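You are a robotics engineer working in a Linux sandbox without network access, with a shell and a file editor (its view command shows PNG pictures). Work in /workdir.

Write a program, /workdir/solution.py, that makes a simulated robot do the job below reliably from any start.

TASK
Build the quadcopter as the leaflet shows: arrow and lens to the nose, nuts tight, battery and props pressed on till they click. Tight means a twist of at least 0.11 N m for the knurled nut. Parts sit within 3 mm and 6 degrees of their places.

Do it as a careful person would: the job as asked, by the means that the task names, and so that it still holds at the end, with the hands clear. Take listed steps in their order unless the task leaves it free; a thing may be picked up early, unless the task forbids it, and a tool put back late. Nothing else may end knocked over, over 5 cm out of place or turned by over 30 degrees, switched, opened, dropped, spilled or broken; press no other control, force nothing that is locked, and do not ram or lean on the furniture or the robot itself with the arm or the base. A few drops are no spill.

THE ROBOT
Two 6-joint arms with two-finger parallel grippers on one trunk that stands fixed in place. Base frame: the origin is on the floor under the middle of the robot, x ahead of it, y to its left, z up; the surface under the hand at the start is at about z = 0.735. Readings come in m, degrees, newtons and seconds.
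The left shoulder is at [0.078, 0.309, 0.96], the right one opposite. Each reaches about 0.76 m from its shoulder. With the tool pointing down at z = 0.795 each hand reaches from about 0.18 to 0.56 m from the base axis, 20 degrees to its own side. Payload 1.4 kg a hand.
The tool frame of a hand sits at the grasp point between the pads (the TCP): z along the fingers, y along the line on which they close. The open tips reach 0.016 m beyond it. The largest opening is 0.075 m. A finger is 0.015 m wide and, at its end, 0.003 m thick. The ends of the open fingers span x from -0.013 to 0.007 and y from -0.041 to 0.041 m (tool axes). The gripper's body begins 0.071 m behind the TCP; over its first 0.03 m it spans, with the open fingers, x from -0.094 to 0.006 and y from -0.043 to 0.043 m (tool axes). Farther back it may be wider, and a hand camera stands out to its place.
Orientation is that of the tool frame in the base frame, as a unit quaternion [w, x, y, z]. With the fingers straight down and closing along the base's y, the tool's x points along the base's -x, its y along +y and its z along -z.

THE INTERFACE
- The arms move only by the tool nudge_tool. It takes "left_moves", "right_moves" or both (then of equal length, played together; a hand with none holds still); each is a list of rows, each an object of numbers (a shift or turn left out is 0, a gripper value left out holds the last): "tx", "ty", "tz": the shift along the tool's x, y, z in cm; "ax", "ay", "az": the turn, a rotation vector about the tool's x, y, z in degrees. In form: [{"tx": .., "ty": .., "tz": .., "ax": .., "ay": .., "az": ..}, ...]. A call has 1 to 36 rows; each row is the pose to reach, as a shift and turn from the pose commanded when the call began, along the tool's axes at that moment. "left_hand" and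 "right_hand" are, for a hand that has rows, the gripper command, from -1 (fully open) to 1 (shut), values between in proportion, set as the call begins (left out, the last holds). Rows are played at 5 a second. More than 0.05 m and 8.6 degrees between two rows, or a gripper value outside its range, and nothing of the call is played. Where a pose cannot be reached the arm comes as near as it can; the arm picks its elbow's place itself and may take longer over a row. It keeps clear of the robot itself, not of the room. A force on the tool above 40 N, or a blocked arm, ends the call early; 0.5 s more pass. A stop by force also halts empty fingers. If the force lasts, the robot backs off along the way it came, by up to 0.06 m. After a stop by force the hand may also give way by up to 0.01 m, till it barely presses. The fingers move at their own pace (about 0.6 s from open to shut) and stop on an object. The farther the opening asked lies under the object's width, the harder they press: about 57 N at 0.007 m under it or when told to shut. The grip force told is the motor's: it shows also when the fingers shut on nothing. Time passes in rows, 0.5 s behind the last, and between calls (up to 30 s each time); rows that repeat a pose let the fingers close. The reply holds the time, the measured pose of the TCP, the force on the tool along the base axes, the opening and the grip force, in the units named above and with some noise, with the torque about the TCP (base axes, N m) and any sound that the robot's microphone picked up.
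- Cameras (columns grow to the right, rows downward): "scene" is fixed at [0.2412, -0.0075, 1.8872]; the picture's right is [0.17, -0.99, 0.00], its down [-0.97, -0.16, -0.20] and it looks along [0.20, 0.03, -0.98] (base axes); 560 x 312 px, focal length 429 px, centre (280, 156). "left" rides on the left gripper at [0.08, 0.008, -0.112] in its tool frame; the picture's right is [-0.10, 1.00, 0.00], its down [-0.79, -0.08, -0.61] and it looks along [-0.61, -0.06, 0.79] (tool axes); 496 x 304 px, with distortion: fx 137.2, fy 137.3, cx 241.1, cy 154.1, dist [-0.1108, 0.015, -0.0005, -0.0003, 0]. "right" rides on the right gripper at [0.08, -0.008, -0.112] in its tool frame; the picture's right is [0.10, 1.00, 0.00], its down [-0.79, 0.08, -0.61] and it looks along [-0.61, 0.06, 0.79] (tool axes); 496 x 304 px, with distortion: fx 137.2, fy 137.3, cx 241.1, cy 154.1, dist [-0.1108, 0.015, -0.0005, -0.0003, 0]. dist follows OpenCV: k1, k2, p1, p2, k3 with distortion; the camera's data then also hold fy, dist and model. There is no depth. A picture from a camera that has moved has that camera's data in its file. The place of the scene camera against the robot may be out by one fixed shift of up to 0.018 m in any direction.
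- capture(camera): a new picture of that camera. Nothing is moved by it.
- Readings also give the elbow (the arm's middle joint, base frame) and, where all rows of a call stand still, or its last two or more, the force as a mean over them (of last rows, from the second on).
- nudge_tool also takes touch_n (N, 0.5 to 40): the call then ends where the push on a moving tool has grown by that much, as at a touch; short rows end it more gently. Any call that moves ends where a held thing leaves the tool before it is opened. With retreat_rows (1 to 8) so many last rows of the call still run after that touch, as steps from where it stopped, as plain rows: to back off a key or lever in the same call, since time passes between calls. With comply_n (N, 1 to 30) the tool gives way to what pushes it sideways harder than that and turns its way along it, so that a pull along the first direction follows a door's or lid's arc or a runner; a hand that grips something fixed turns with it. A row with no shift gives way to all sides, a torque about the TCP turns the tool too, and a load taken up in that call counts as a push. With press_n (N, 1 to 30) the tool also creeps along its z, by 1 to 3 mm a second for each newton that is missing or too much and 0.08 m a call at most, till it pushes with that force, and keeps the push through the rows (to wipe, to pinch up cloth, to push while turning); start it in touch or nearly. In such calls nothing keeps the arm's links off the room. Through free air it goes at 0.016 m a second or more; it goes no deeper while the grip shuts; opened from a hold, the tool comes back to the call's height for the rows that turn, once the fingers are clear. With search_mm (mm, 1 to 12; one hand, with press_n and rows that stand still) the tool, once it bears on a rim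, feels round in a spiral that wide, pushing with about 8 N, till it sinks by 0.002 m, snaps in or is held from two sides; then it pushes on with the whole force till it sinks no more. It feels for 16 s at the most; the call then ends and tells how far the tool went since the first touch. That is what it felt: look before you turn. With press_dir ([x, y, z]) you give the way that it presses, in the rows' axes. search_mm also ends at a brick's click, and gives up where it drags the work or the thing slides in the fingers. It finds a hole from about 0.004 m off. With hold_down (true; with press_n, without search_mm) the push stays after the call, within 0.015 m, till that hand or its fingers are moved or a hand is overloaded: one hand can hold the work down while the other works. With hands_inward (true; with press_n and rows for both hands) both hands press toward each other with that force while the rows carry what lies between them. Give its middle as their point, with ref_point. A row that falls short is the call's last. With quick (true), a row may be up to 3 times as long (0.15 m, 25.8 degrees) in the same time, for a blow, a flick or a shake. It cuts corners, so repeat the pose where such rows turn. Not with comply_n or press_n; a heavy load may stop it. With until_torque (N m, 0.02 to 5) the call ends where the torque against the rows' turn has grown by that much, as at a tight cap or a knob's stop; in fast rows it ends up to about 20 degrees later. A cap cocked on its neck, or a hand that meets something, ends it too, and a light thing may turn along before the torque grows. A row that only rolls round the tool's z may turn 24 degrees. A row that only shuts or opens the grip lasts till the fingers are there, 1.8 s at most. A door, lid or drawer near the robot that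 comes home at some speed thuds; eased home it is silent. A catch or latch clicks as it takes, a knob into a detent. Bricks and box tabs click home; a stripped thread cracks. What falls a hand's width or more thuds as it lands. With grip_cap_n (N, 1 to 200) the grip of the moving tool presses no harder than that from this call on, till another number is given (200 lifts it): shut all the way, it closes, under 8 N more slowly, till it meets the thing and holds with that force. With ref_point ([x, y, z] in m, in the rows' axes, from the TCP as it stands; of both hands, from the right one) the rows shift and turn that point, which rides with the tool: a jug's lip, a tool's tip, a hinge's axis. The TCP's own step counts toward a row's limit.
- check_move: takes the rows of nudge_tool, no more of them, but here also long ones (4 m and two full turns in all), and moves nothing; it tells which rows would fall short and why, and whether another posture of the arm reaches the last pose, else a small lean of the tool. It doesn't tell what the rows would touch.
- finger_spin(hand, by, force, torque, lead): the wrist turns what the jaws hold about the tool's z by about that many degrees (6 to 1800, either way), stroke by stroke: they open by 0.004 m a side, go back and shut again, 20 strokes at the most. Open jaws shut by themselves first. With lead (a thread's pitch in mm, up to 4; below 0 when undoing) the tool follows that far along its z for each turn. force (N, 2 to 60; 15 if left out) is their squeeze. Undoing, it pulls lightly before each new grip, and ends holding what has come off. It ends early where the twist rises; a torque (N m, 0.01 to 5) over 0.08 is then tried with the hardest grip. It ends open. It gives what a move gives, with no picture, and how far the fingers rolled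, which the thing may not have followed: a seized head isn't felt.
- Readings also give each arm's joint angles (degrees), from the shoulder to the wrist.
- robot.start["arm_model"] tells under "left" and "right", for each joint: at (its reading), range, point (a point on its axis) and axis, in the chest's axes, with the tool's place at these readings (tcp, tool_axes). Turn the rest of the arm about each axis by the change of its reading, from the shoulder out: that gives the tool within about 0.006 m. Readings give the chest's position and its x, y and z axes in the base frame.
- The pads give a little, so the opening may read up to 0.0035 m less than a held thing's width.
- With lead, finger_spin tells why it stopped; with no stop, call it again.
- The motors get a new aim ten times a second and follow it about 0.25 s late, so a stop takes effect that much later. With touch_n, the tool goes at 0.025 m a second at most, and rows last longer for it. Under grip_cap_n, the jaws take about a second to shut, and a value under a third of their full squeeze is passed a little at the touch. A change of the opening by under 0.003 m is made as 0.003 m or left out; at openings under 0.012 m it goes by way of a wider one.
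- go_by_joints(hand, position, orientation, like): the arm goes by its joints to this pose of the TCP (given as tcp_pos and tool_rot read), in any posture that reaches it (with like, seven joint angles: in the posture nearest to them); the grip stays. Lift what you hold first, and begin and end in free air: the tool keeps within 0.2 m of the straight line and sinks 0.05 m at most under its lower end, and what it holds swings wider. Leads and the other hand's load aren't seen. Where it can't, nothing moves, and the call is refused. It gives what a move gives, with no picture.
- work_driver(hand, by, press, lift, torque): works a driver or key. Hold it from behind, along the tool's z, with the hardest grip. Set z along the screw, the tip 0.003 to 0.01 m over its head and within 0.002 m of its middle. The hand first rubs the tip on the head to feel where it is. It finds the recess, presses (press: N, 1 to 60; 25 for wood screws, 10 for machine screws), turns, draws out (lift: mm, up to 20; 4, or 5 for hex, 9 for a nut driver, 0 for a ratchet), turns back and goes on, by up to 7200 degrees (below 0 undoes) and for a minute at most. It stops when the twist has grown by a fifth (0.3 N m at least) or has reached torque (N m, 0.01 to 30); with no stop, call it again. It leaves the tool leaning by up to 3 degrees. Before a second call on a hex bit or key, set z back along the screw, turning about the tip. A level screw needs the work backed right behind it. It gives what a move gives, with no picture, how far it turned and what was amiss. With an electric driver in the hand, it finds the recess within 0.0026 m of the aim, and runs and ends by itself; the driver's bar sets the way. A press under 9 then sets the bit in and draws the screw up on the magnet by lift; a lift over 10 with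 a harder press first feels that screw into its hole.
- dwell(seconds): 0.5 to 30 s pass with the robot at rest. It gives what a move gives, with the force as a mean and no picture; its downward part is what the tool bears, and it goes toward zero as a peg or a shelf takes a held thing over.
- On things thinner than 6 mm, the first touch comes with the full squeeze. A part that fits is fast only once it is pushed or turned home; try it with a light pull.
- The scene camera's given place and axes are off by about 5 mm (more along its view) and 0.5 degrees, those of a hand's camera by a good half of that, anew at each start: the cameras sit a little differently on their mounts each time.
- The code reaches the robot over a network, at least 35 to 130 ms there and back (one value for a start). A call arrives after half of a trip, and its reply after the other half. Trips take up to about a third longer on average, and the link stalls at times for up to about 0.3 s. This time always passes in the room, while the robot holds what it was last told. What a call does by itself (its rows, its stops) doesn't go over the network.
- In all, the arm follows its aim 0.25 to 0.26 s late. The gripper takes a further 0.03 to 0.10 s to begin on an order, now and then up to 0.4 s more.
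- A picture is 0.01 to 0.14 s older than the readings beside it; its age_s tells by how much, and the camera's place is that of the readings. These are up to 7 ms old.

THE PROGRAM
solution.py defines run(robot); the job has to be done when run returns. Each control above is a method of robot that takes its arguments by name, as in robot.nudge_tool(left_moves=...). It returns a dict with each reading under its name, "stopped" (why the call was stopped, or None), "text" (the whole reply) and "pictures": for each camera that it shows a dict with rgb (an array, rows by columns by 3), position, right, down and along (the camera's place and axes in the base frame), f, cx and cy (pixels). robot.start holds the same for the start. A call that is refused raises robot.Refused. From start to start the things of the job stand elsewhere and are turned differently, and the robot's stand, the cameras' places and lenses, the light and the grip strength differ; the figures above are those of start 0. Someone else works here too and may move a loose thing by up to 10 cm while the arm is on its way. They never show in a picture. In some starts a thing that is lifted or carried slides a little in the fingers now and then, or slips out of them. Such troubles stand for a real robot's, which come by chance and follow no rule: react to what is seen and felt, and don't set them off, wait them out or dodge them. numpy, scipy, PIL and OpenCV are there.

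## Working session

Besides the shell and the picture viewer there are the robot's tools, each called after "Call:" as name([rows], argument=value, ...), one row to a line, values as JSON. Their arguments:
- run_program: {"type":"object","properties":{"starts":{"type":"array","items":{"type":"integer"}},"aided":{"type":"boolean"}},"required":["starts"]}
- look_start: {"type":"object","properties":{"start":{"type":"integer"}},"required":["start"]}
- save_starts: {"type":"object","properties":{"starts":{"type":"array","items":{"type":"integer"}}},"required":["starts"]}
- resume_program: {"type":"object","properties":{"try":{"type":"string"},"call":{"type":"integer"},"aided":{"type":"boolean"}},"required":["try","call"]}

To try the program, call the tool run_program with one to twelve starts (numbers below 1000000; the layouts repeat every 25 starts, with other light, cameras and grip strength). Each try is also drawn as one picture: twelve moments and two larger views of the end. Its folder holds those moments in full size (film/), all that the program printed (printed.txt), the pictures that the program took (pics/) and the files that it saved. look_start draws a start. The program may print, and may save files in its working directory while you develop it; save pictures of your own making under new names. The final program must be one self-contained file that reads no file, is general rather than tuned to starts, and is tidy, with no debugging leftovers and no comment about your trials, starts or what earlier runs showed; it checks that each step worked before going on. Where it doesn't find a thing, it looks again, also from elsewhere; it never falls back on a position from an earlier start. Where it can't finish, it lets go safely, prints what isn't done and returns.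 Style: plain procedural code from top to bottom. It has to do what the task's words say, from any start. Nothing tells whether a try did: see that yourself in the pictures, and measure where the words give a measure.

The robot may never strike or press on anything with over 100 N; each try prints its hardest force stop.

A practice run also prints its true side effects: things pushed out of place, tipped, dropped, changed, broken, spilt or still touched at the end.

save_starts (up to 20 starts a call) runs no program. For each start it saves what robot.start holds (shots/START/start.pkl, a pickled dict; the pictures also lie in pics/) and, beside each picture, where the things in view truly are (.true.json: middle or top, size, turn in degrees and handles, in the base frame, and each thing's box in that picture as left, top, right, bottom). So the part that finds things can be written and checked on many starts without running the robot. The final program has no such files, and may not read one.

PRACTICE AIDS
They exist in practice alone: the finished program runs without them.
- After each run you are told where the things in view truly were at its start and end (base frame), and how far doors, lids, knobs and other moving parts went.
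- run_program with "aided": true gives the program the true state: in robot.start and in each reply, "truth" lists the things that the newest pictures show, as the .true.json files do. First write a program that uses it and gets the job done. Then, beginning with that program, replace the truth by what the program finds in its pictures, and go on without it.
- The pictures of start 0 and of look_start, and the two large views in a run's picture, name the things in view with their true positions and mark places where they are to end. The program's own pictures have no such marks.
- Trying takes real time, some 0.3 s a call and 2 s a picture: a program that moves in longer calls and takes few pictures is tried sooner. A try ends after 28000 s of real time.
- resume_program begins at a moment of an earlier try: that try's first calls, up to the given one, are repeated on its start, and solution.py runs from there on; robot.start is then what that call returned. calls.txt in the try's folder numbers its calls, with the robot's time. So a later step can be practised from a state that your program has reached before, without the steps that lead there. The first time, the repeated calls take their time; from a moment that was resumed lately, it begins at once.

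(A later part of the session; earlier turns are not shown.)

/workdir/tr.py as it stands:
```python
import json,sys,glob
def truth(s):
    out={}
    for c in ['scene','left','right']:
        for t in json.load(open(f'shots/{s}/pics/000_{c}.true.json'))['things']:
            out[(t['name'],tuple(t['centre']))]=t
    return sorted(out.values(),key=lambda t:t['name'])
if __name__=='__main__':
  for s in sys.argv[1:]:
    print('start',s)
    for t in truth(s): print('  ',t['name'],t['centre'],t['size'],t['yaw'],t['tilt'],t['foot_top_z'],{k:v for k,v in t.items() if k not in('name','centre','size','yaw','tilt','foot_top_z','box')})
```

View /workdir/v/b.png

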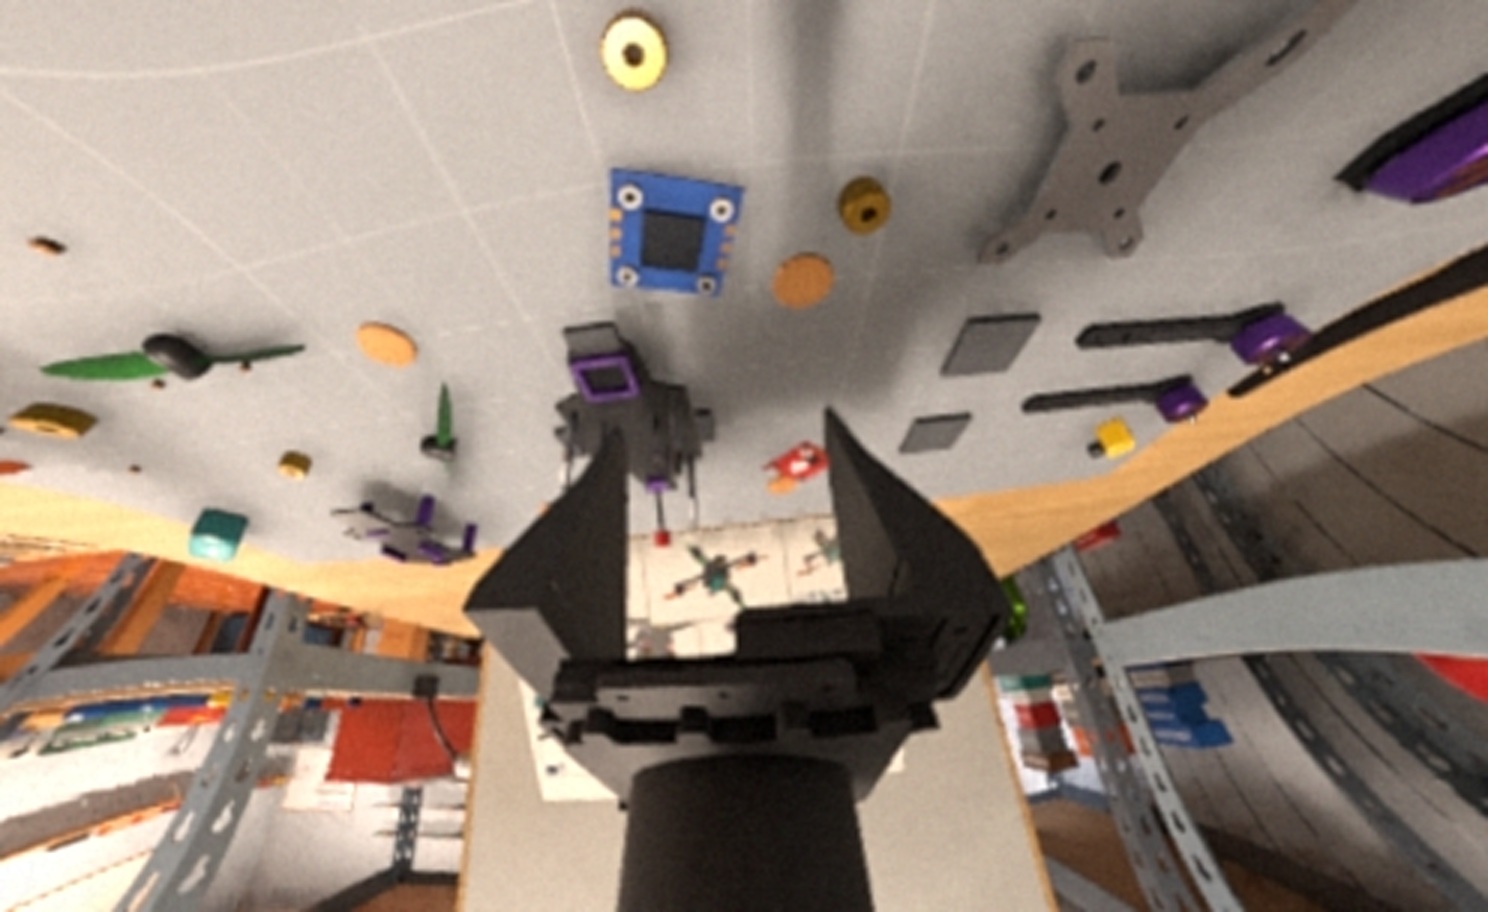

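```bash
cd /workdir; cat > base.py <<'E'
import numpy as np, cv2, pickle, json
from scipy.spatial.transform import Rotation as Ro
np.set_printoptions(precision=4,suppress=True,linewidth=200)
DOWN=np.diag([-1.,1,-1])
def rot(q): return Ro.from_quat([q[1],q[2],q[3],q[0]]).as_matrix()
def Rz(d): return Ro.from_euler('z',d,degrees=True).as_matrix()
def Ry(d): return Ro.from_euler('y',d,degrees=True).as_matrix()
def Rx(d): return Ro.from_euler('x',d,degrees=True).as_matrix()
SIDE={'left':1,'right':-1}
LO=np.array([-148,-88,2,-88,2,-118.]);HI=np.array([173,118,175,88,178,118.])
def fk(h,q):
    s=SIDE[h]
    R=Rz(-s*q[0]);p=np.array([0.06,0.3*s,0.96])+R@[0.02,0,0]
    R=R@Ry(q[1]);p=p+R@[0,0,0.264]
    R=R@Ry(q[2]-90);p=p+R@[0.245,0,0.06]
    R=R@Ry(q[3]-90);p=p+R@[0,0,-0.074]
    R=R@Rx(s*(q[4]-90))@Rz(s*q[5]);p=p+R@[-0.044,0,-0.1663]
    return p,R@DOWN
def ik(h,p,R):
    s=SIDE[h]
    W=np.array(p)-0.044*R[:,0]-0.1663*R[:,2]-[0.06,0.3*s,0.96]
    a=np.degrees(np.arctan2(W[1],W[0]));W=Rz(-a)@W
    pitch,side,roll=Ro.from_matrix(Rz(-a)@R@DOWN).as_euler('YXZ',degrees=True)
    x,z=W[0]-0.02+0.074*np.sin(np.radians(pitch)),W[2]+0.074*np.cos(np.radians(pitch))
    l2=np.hypot(.245,.06);d=np.hypot(x,z)
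    c=(d*d-.264**2-l2**2)/(2*.264*l2)
    e=np.arccos(np.clip(c,-1,1))
    q2=np.degrees(np.arctan2(x,z)-np.arctan2(l2*np.sin(e),.264+l2*np.cos(e)))
    q3=np.degrees(e+np.arctan2(.06,.245))
    q=np.array([-s*a,q2,q3,pitch-q2-q3+180,90+s*side,s*roll])
    return q,min((q-LO).min(),(HI-q).min()),.264+l2-d
def camR(c): return np.array([c['right'],c['down'],c['along']]).T
def rays(c,uv):
    uv=np.array(uv,float).reshape(-1,2)
    K=np.array([[c['f'],0,c['cx']],[0,c.get('fy',c['f']),c['cy']],[0,0,1]])
    n=cv2.undistortPointsIter(uv[:,None],K,np.array(c.get('dist',[0,0,0,0,0]),float),None,None,(3,50,1e-9))[:,0]
    return np.c_[n,np.ones(len(n))]@camR(c).T
def onz(c,uv,z):
    d=rays(c,uv);p=np.array(c['position']);return p+d*((z-p[2])/d[:,2])[:,None]
def load(fn):
    c=json.load(open(fn.replace('.png','.json')));c['rgb']=cv2.imread(fn)[:,:,::-1].copy();return c
E
python3 - <<'E'
from base import *
for s in (0,3):
  st=pickle.load(open(f'shots/{s}/start.pkl','rb'))
  for h in SIDE:
    q=np.array(st[h+'_joint angles'])[[0,1,3,4,5,6]]
    p,R=fk(h,q);print(p-st[h+'_tcp_pos'],Ro.from_matrix(R.T@rot(st[h+'_tool_rot'])).magnitude(),ik(h,p,R),q)
c=load('shots/0/pics/000_scene.png')
print(onz(c,np.array([[716,177],[1157,243]])/3,0.735))
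print(onz(c,np.array([[460,165],[1408,318],[1372,740],[360,565]])/3,0.747))
print(onz(c,np.array([[813,300],[1017,334],[777,500],[690,337],[671,427]])/3,0.747))
c=load('shots/8/pics/000_scene.png')
print(onz(c,np.array([[326,726-546],[513,640-546]])/1.75,0.735))
c=load('shots/2/pics/000_scene.png')
print(onz(c,np.array([[622,254],[815,350]])/1.75,0.735))
for uv,y in (([704,90],0.14),([943,117],-0.28)):
    d=rays(c,np.array(uv)/1.75)[0];p=np.array(c['position'])
    for y in (y-0.03,y,y+0.03):print(p+d*(y-p[1])/d[1])
E
```

```text
[ 0.0001  0.0001 -0.0001] 0.001136394817314284 (array([-25.8,   6. ,  96. ,  78.6,  90.6, -25.2]), np.float64(9.40000000000002), np.float64(0.12725969358591732)) [-25.8   6.   96.   78.6  90.6 -25.2]
[0.0003 0.0004 0.0001] 0.0017340930539248847 (array([28.2, 10.9, 88. , 81.1, 89.4, 27.6]), np.float64(6.900000000000034), np.float64(0.10454068129805466)) [28.2 10.9 88.  81.1 89.4 27.6]
[-0.0003 -0.0001 -0.0001] 0.0011495050494087595 (array([13.1,  9.4, 98.7, 72.1, 89.4, 12.7]), np.float64(15.900000000000034), np.float64(0.1353602116116726)) [13.1  9.4 98.7 72.1 89.4 12.7]
[ 0.0001  0.     -0.0005] 0.003321505862243911 (array([-26.8,   6. , 103.1,  71.3,  90.5, -26.1]), np.float64(16.69999999999999), np.float64(0.14901122779296017)) [-26.8   6.  103.1  71.3  90.5 -26.1]
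[[ 0.7392  0.1973  0.735 ]
 [ 0.7429 -0.2281  0.735 ]]
[[ 0.7054  0.4379  0.747 ]
 [ 0.703  -0.4642  0.747 ]
 [ 0.3142 -0.4632  0.747 ]
 [ 0.3167  0.4393  0.747 ]]
[[ 0.6284  0.0834  0.747 ]
 [ 0.6273 -0.1085  0.747 ]
 [ 0.4365  0.083   0.747 ]
 [ 0.574   0.1894  0.747 ]
 [ 0.487   0.1903  0.747 ]]
[[ 0.7738  0.1387  0.735 ]
 [ 0.7717 -0.2842  0.735 ]]
[[ 0.6947  0.1687  0.735 ]
 [ 0.6927 -0.2635  0.735 ]]
[0.7897 0.11   1.0072]
[0.8129 0.14   1.0045]
[0.8362 0.17   1.0017]
[ 0.7756 -0.31    1.0086]
[ 0.8154 -0.28    1.004 ]
[ 0.8553 -0.25    0.9993]
```

```bash
cd /workdir; cat > ex1.py <<'E'
cmd={}
def move(robot,h,p,R,**kw):
    p0,R0=cmd[h]; p=np.array(p,float)
    q,m,sl=ik(h,p,R)
    if m<1 or sl<0.002: print('unreach',p,q,sl); return None
    d=R0.T@(p-p0); w=Ro.from_matrix(R0.T@R).as_rotvec(degrees=True)
    n=int(max(1,np.ceil(np.linalg.norm(d)/0.03),np.ceil(np.linalg.norm(w)/6)))
    rows=[dict(zip(('tx','ty','tz','ax','ay','az'),map(float,np.r_[d*100,w]*min(1,(i+1)/n)))) for i in range(n+2)]
    r=robot.nudge_tool(**{h+'_moves':rows},**kw)
    cmd[h]=(p,R)
    e=np.array(r[h+'_tcp_pos'])-p
    print(h,p,'->',e,Ro.from_matrix(rot(r[h+'_tool_rot'])@R.T).as_rotvec(degrees=True),r['stopped'],q.round(0))
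    if np.linalg.norm(e)>0.02: cmd[h]=(np.array(r[h+'_tcp_pos']),rot(r[h+'_tool_rot']));print(r['text'])
    return r
def radial(h,p,tilt,roll=0,daz=0):
    az=np.degrees(np.arctan2(p[1]-0.3*SIDE[h],p[0]-0.06))+daz
    return Rz(az)@Ry(-tilt)@Rz(roll)@DOWN
E
cat base.py ex1.py > solution.py; cat >> solution.py <<'E'
def run(robot):
    s=robot.start
    for h in('left','right'): cmd[h]=(np.array(s[h+'_tcp_pos']),rot(s[h+'_tool_rot']))
    h='right'
    move(robot,h,[0.55,-0.28,0.97],Ry(-60)@DOWN)
    for y in(-0.28,-0.17,-0.07,0.03):
      for z in ((1.01,0.925,0.85) if y in(-0.28,-0.07) else (0.85,0.925,1.01)):
        x=0.69+(z-0.735)*0.46-0.045
        for back in np.arange(0,0.2,0.005):
            R=Rz(15*(y+0.28)/0.3)@Ry(-68)@DOWN
            q,m,sl=ik(h,[x-back,y,z],R)
            if m>3 and sl>0.005: break
        print('back',back)
        if move(robot,h,[x-back,y,z],R): robot.capture(camera=h)
    move(robot,h,[0.55,-0.1,0.97],Ry(-50)@DOWN)
    c=np.array([0.48,-0.12,0.76])
    for off,tilt,roll in(([0.03,0,0.09],0,0),([0.06,0.03,0.075],10,0),([0.06,0,0.075],25,0),([0.04,0.02,0.07],35,0),([0,0.06,0.075],5,70),([0.0,0.06,0.075],5,100),([0.03,-0.06,0.075],5,-60),([0.0,-0.06,0.075],5,-100),([0.0,0,0.08],0,0),([0.1,0.02,0.08],20,0)):
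        p=c+off
        if move(robot,h,p,radial(h,p,tilt,roll)): robot.capture(camera=h)
    move(robot,h,[0.3,-0.35,0.96],DOWN)
E
```

```text
(no output)
```

Call:
run_program(starts=[7])

```text
start 7: the program ran to its end; ended at 60 s after 43 calls; force stops 0; side effects: none; picture: runs/005_start7/film.png
truly, at the start (base frame, m): motor arm middle [0.335, 0.186, 0.762], turned 151.0 degrees; motor arm middle [0.342, 0.341, 0.762], turned -147.0 degrees; motor arm middle [0.429, 0.205, 0.762], turned 90.0 degrees; motor arm middle [0.502, 0.287, 0.762], turned -91.0 degrees; arm clamp plate middle [0.335, 0.08, 0.757], turned -90.0 degrees; motor driver board middle [0.351, -0.041, 0.751], turned -81.0 degrees; autopilot board middle [0.536, -0.001, 0.751], turned 14.0 degrees; nose camera middle [0.556, 0.105, 0.758], turned -61.0 degrees; top deck middle [0.542, -0.33, 0.766], turned -90.0 degrees; knurled nut middle [0.333, -0.193, 0.753], turned 125.0 degrees; knurled nut middle [0.295, -0.032, 0.753], turned -150.0 degrees; knurled nut middle [0.285, -0.577, 0.743], turned 0.0 degrees; knurled nut middle [0.271, -0.323, 0.753], turned 178.0 degrees; clip-in battery middle [0.492, -0.518, 0.761], turned -17.0 degrees; orange push-on prop middle [0.261, -0.452, 0.754], turned -87.0 degrees; green push-on prop middle [0.31, -0.281, 0.754], turned 0.0 degrees
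truly, at the end (base frame, m): motor arm middle [0.335, 0.186, 0.762], turned 151.0 degrees; motor arm middle [0.342, 0.341, 0.762], turned -147.0 degrees; motor arm middle [0.429, 0.205, 0.762], turned 90.0 degrees; motor arm middle [0.502, 0.287, 0.762], turned -91.0 degrees; arm clamp plate middle [0.335, 0.08, 0.757], turned -90.0 degrees; motor driver board middle [0.351, -0.041, 0.751], turned -81.0 degrees; autopilot board middle [0.536, -0.001, 0.751], turned 14.0 degrees; nose camera middle [0.556, 0.105, 0.758], turned -61.0 degrees; top deck middle [0.542, -0.33, 0.766], turned -90.0 degrees; knurled nut middle [0.333, -0.193, 0.753], turned 125.0 degrees; knurled nut middle [0.295, -0.032, 0.753], turned -150.0 degrees; knurled nut middle [0.285, -0.577, 0.743], turned 0.0 degrees; knurled nut middle [0.271, -0.323, 0.753], turned 178.0 degrees; clip-in battery middle [0.492, -0.518, 0.761], turned -17.0 degrees; orange push-on prop middle [0.261, -0.452, 0.754], turned -87.0 degrees; green push-on prop middle [0.31, -0.281, 0.754], turned 0.0 degrees
ght joints allow a turn about the tool's z of: [110.0, -120.0]
chest position: [0.0, 0.0001, 0.9599]
chest axes: [[1.0, 0.0, 0.0], [0.0, 1.0, 0.0], [0.0, 0.0, 1.0]]
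back 0.095
right [0.6765 0.03   1.01  ] -> [ 0.0026 -0.0028  0.0023] [0.2647 0.0141 0.3481] None [ 31.  61.  30.  21. 105.   6.]
right [ 0.55 -0.1   0.97] -> [0.0025 0.0043 0.0093] [ 1.0459 -1.0794  0.7406] None [ 27.  26.  86.  21. 110.  18.]
unreach [ 0.51 -0.12  0.85] [21.8014 75.632  13.7608 90.6072 90.     -0.    ] -0.00884860071875837
unreach [ 0.54  -0.09   0.835] [23.6294 76.7228 13.7608 79.5164 90.     -0.    ] -0.003175107559116652
right [ 0.54  -0.12   0.835] -> [0.0007 0.0002 0.0176] [ 1.2161 -2.124  -1.382 ] None [21. 46. 75. 35. 90. -0.]
right [ 0.52 -0.1   0.83] -> [ 0.0006 -0.003   0.0048] [ 0.4131  0.3226 -1.214 ] None [23. 37. 95. 13. 90. -0.]
right [ 0.48  -0.06   0.835] -> [0.0021 0.0018 0.0212] [ 2.4639 -1.3979 -1.4683] None [ 35.  53.  61.  61.  90. -65.]
time_s: 36.8
left_tcp_pos: [0.2999, 0.395, 0.9599]
left_tool_rot: [-0.01, -0.004, 1.0, 0.003]
left_wrist_force: [-0.3, -1.0, 0.3]
left_mean force: [-0.05, 0.26, 0.03]
left_ft_torque: [-0.01, -0.01, 0.0]
left_opening: 0.0749
left_grip_force: 0.0
left_joint angles: [-18.2, 7.0, 0.0, 101.9, 72.0, 90.6, -17.8]
left_elbow: [0.11, 0.3159, 1.222]
right_tcp_pos: [0.4821, -0.0582, 0.8562]
right_tool_rot: [-0.065, 0.754, -0.653, 0.011]
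right_wrist_force: [-2.8, -1.7, -0.1]
right_mean force: [-2.16, -1.55, -0.21]
right_ft_torque: [0.04, -0.01, 0.01]
right_opening: 0.0749
right_grip_force: 0.0
right_joint angles: [34.2, 50.0, 0.0, 61.1, 61.3, 89.3, -63.9]
right_elbow: [0.2442, -0.1751, 1.1301]
right joints allow a turn about the tool's z of: [190.0, -50.0]
chest position: [0.0, 0.0001, 0.9599]
chest axes: [[1.0, 0.0, 0.0], [0.0, 1.0, 0.0], [0.0, 0.0, 1.0]]
right [ 0.48  -0.06   0.835] -> [-0.0011 -0.0039 -0.0137] [-1.2372  1.8618 -0.0622] None [ 35.  47.  72.  56.  90. -95.]
right [ 0.51  -0.18   0.835] -> [-0.001  -0.0004 -0.0132] [-1.6618  1.7075  1.8416] None [10. 50. 66. 59. 90. 55.]
right [ 0.48  -0.18   0.835] -> [-0.0004 -0.0006 -0.0113] [-1.6868  1.6101  1.7078] None [10. 37. 90. 48. 89. 94.]
right [ 0.48 -0.12  0.84] -> [ 0.0027 -0.0009  0.0021] [-0.6274 -0.3627 -0.2416] None [23. 60. 46. 74. 90. -0.]
right [ 0.58 -0.1   0.84] -> [0.0042 0.0051 0.0141] [-0.0308 -1.3443  0.4399] None [21. 68. 30. 61. 90.  0.]
right [ 0.3  -0.35  0.96] -> [ 0.0112 -0.0008 -0.0006] [-1.0313 -0.2292  0.3438] None [-10.   4. 105.  71.  90. -10.]
```

```bash
cd /workdir; ls runs; ls runs/*7/pics | grep png | tr '\n' ' '
```

```text
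002_start1
004_start0
005_start7
000_left.png 000_right.png 000_scene.png 004_right.png 006_right.png 008_right.png 011_right.png 013_right.png 015_right.png 018_right.png 020_right.png 022_right.png 025_right.png 027_right.png 029_right.png 033_right.png 035_right.png 038_right.png 040_right.png 043_right.png 045_right.png 048_right.png 050_right.png 
```

```bash
cd /workdir; cat >> base.py <<'E'
def proj(c,P):
    X=(np.array(P,float)-c['position'])@camR(c);z=np.maximum(X[...,2],1e-6);x=X[...,0]/z;y=X[...,1]/z
    k1,k2,p1,p2,_=c.get('dist',[0]*5);r=x*x+y*y;g=1+k1*r+k2*r*r
    return np.stack([c['f']*(x*g+2*p1*x*y+p2*(r+2*x*x))+c['cx'],c.get('fy',c['f'])*(y*g+p1*(r+2*y*y)+2*p2*x*y)+c['cy']],-1)
def rectify(c,o,du,dv,w,h):
    u,v=np.meshgrid(np.arange(w),np.arange(h))
    uv=proj(c,np.array(o)+u[...,None]*du+v[...,None]*dv).astype('f4')
    return cv2.remap(c['rgb'],uv[...,0],uv[...,1],cv2.INTER_CUBIC)
def show(fn,im): cv2.imwrite(fn,np.ascontiguousarray(im[:,:,::-1]))
E
python3 - <<'E'
from base import *
ims=[]
for n in ['004','006','008','011','013','015','018','020','022','025','027','029']:
    c=load(f'runs/005_start7/pics/{n}_right.png')
    d=np.array([-0.125,0,-0.27]);d/=np.linalg.norm(d)
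    im=rectify(c,np.array([0.815,0.12,1.005])-d*0.02,np.array([0,-1,0])*0.00028,d*0.00028,1750,1200)
    show(f'v/l{n}.png',im);ims.append(cv2.resize(im,None,fx=0.25,fy=0.25,interpolation=cv2.INTER_AREA))
show('v/a.png',np.vstack([np.hstack(ims[i:i+3]) for i in(0,3,6,9)]))
E
```

```text
(no output)
```

View /workdir/v/a.png

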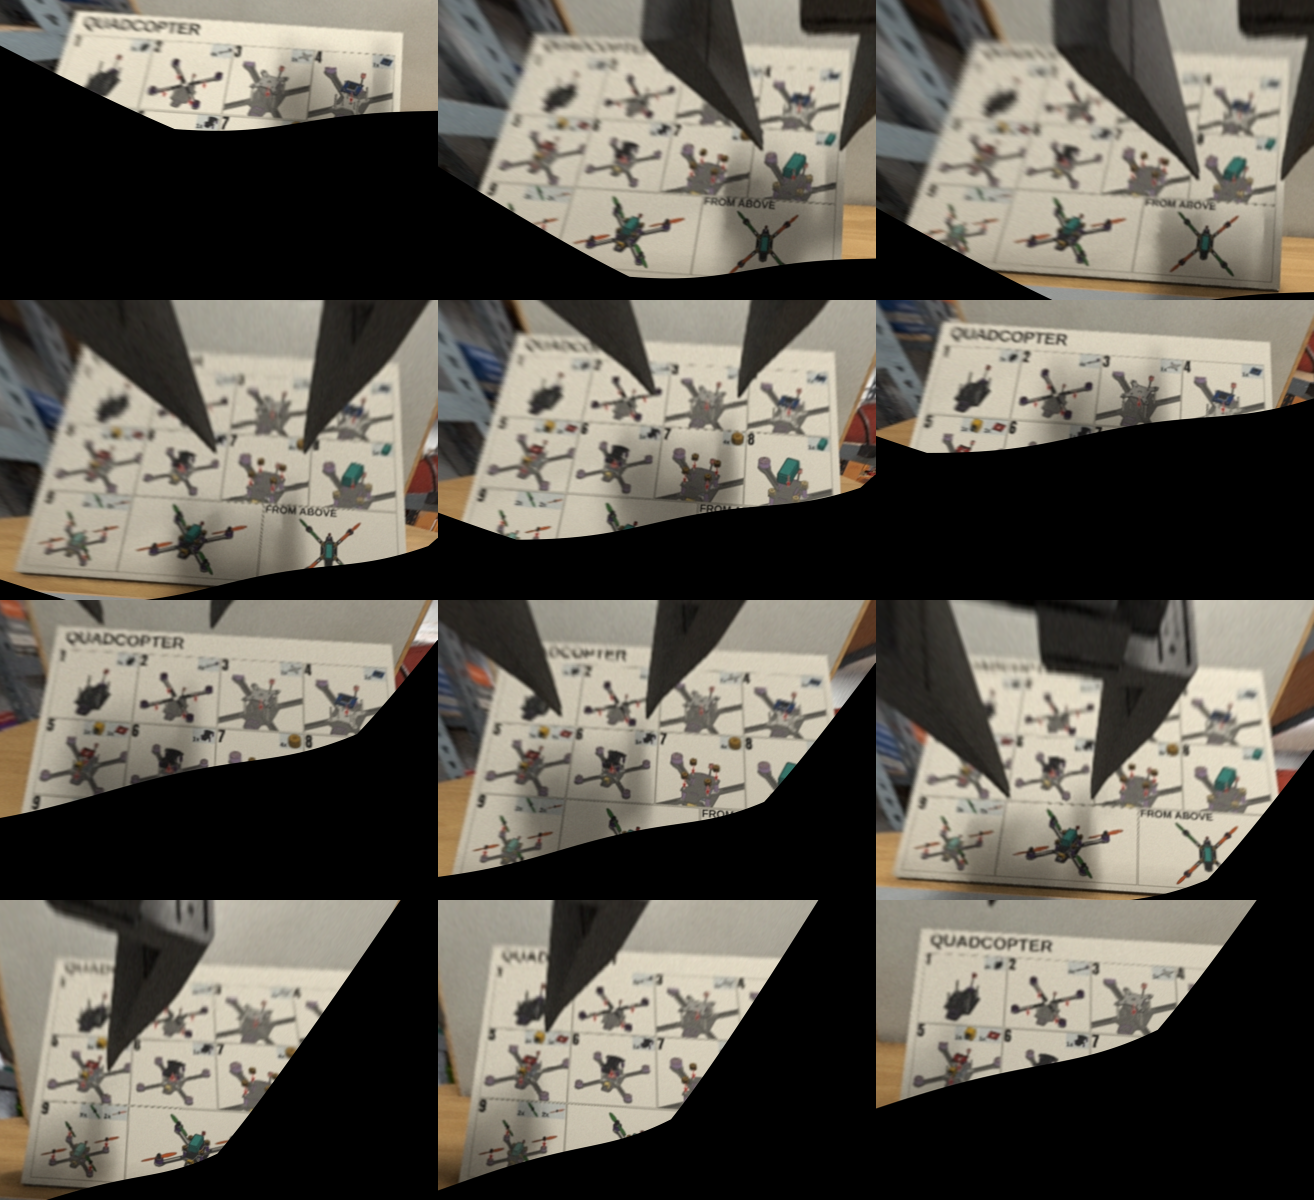

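```bash
cd /workdir; python3 - <<'E'
import cv2,numpy as np
a=cv2.imread('v/l018.png')[100:850,100:1700];b=cv2.imread('v/l013.png')[450:1000,100:1700]
cv2.imwrite('v/a.png',np.clip(np.vstack([a,b])*1.25,0,255).astype('u1'))
a=cv2.imread('v/l029.png')[200:800,100:1400];b=cv2.imread('v/l011.png')[500:1190,50:1700]
b=cv2.resize(b,(1300,544))
cv2.imwrite('v/b.png',np.clip(np.vstack([a,b])*1.25,0,255).astype('u1'))
E
```

```text
(no output)
```

View /workdir/v/a.png

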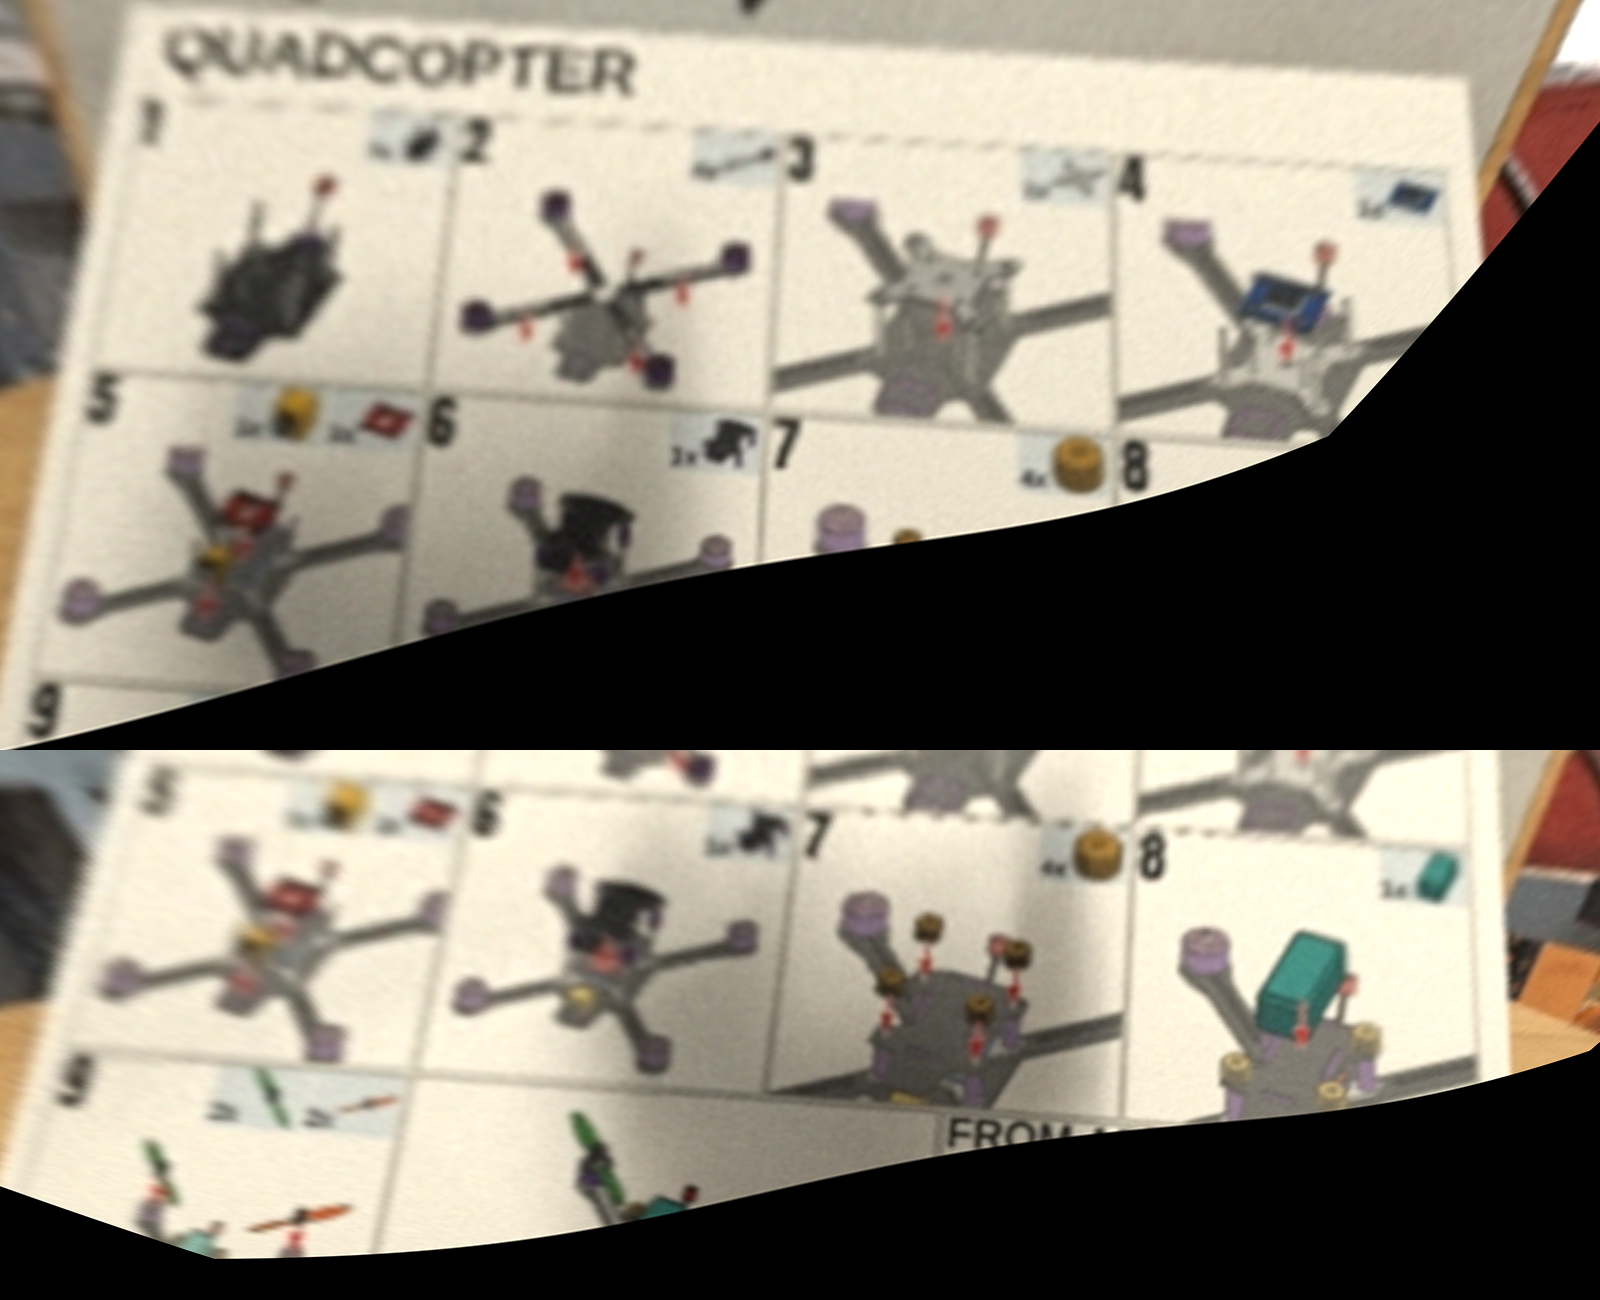

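```bash
cd /workdir; python3 - <<'E'
import cv2,numpy as np
a=cv2.imread('v/l022.png')[760:1160,100:1500];b=cv2.imread('v/l008.png')[760:1160,400:1750]
b=np.pad(b,((0,0),(0,50),(0,0)))
cv2.imwrite('v/a.png',np.clip(np.vstack([a,b])*1.4,0,255).astype('u1'))
ims=[]
for n in ['033','035','038','040','043','045','048','050']:
    im=cv2.imread(f'runs/005_start7/pics/{n}_right.png')[0:200,100:400][::-1,::-1]
    ims.append(cv2.resize(im,None,fx=2.5,fy=2.5,interpolation=cv2.INTER_CUBIC))
cv2.imwrite('v/b.png',np.vstack([np.hstack(ims[i:i+2]) for i in(0,2,4,6)]))
E
```

```text
(no output)
```

View /workdir/v/a.png

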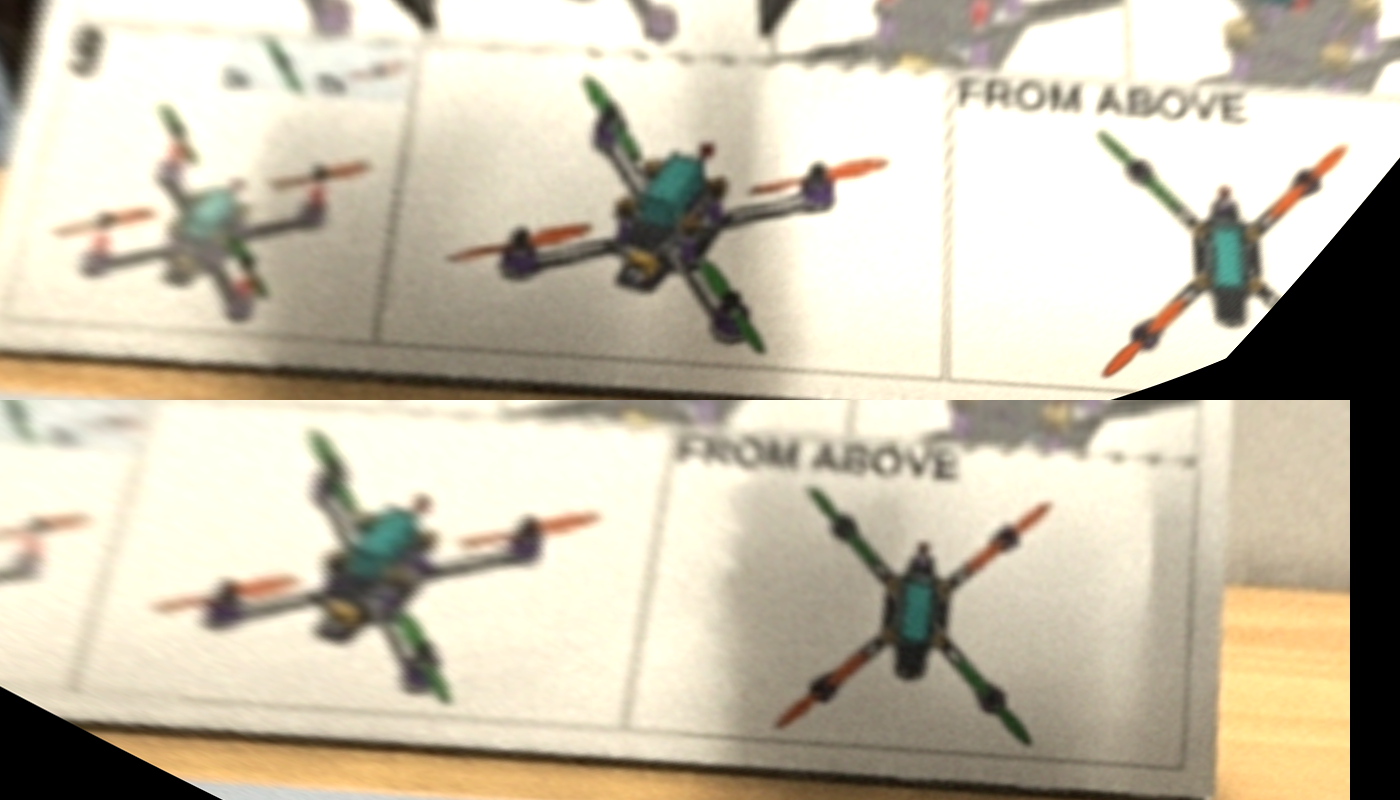

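View /workdir/v/b.png

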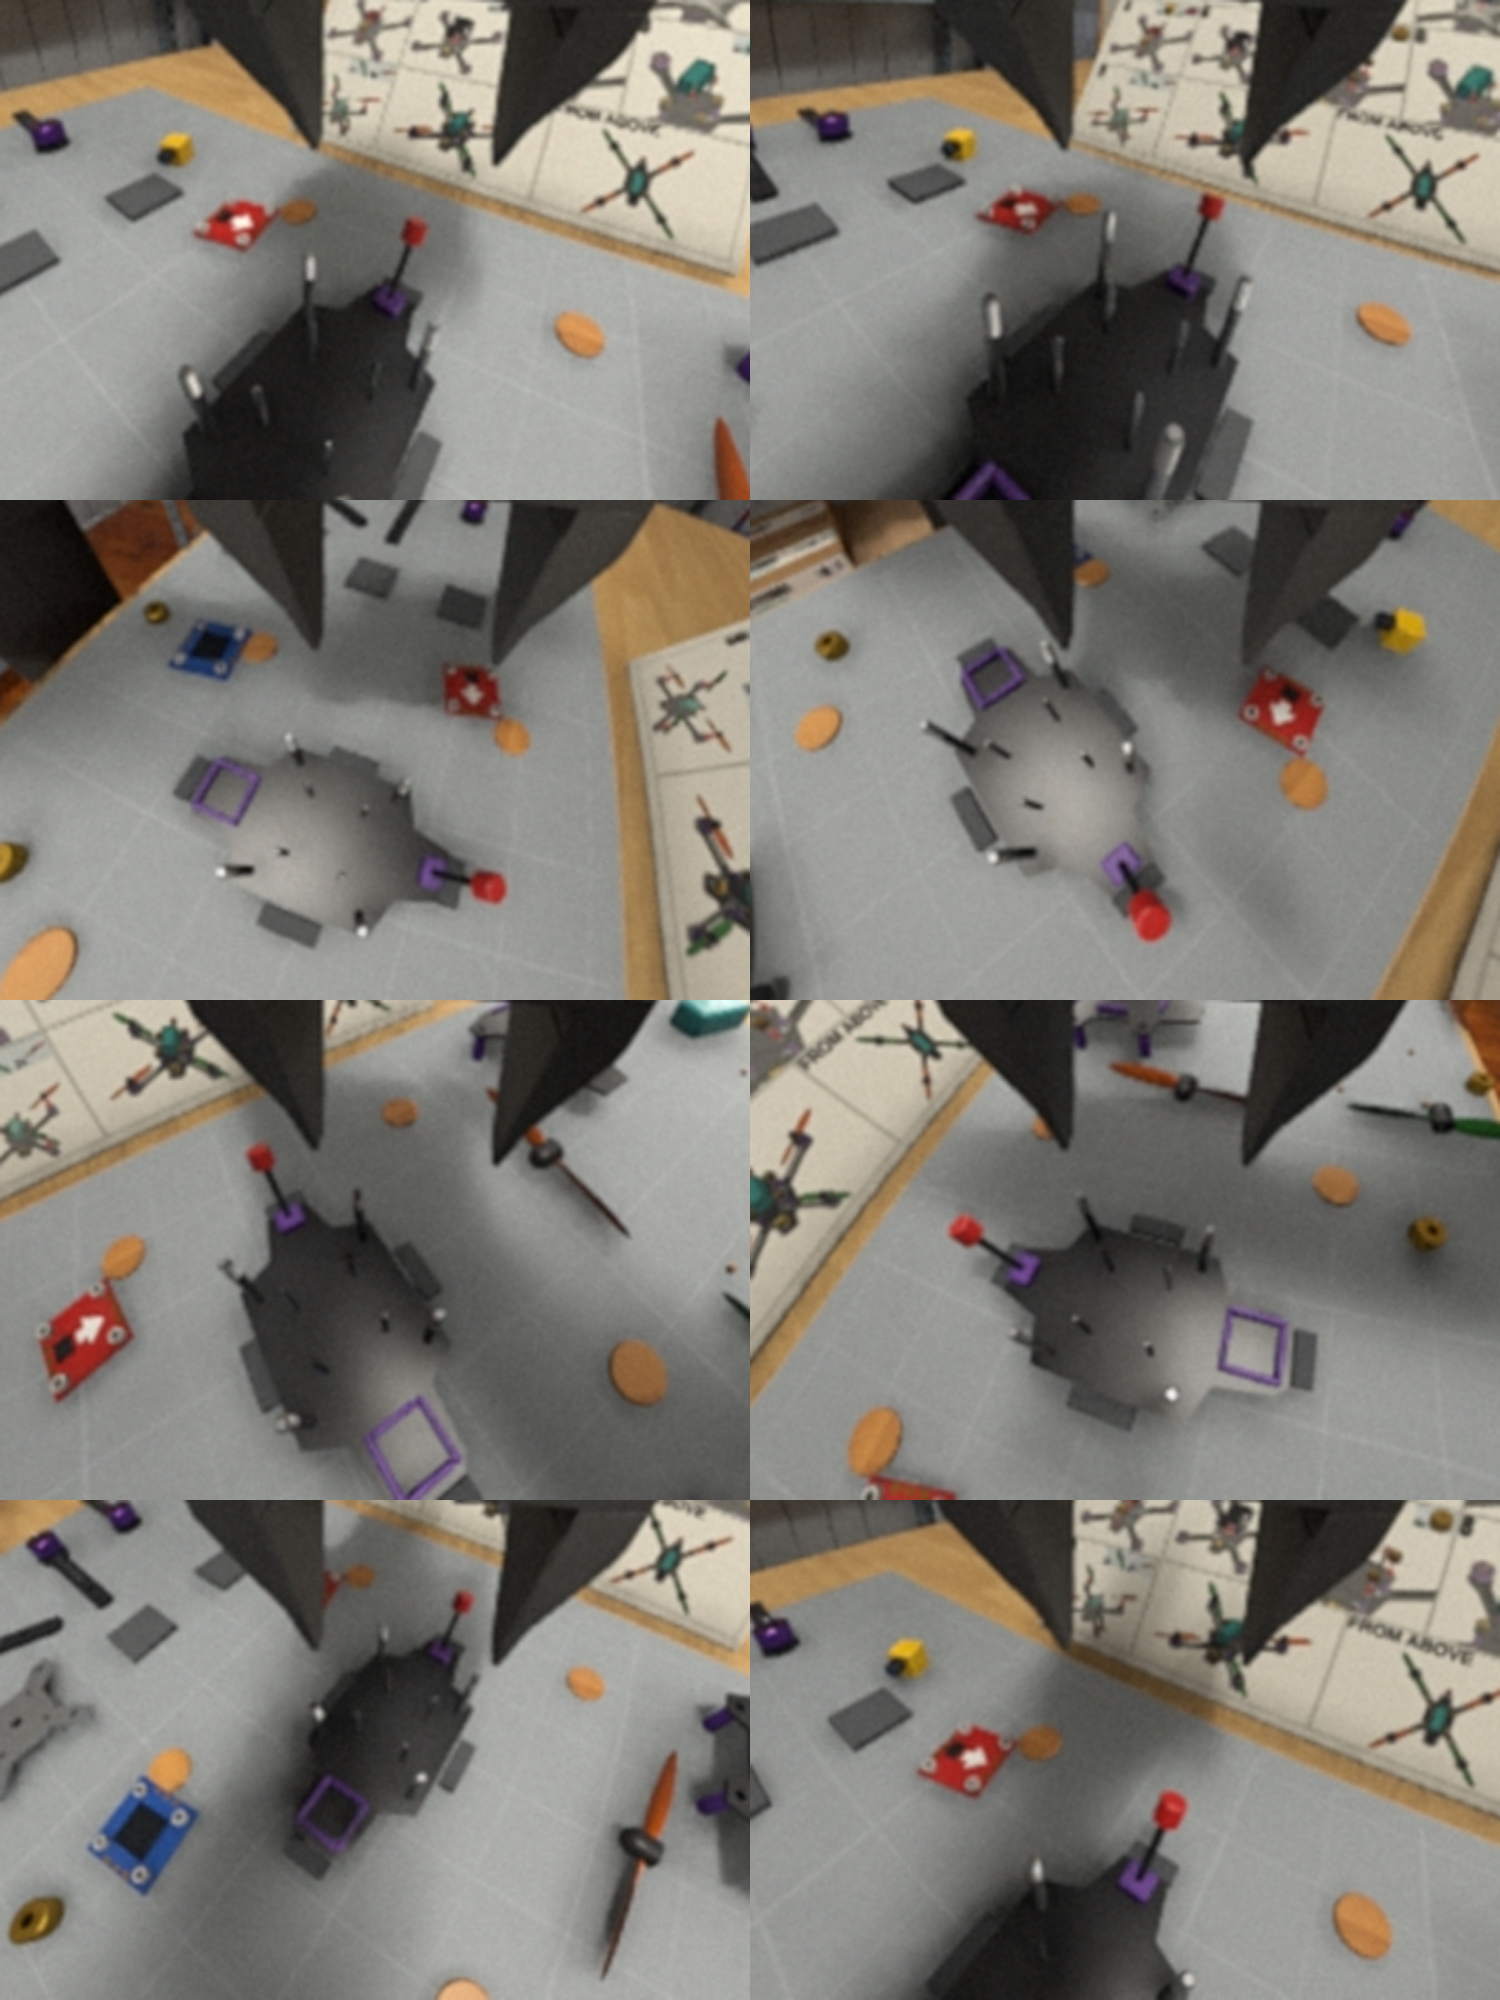

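```bash
cd /workdir
python3 - <<'E'
from base import *
ims=[]
for n in ['003','013']:
    c=load(f'runs/004_start0/pics/{n}_left.png')
    im=rectify(c,np.array([0.6,0.3,0.747]),np.array([0,-1,0])*0.0004,np.array([-1,0,0])*0.0004,1400,800)
    g=im.astype('f4').mean(2);g=np.clip(128+1500*(cv2.GaussianBlur(g,(0,0),1.5)/cv2.GaussianBlur(g+1,(0,0),12)-1),0,255)
    ims.append(np.dstack([g]*3).astype('u1'))
show('v/a.png',np.vstack(ims))
E
```

```text
(no output)
```

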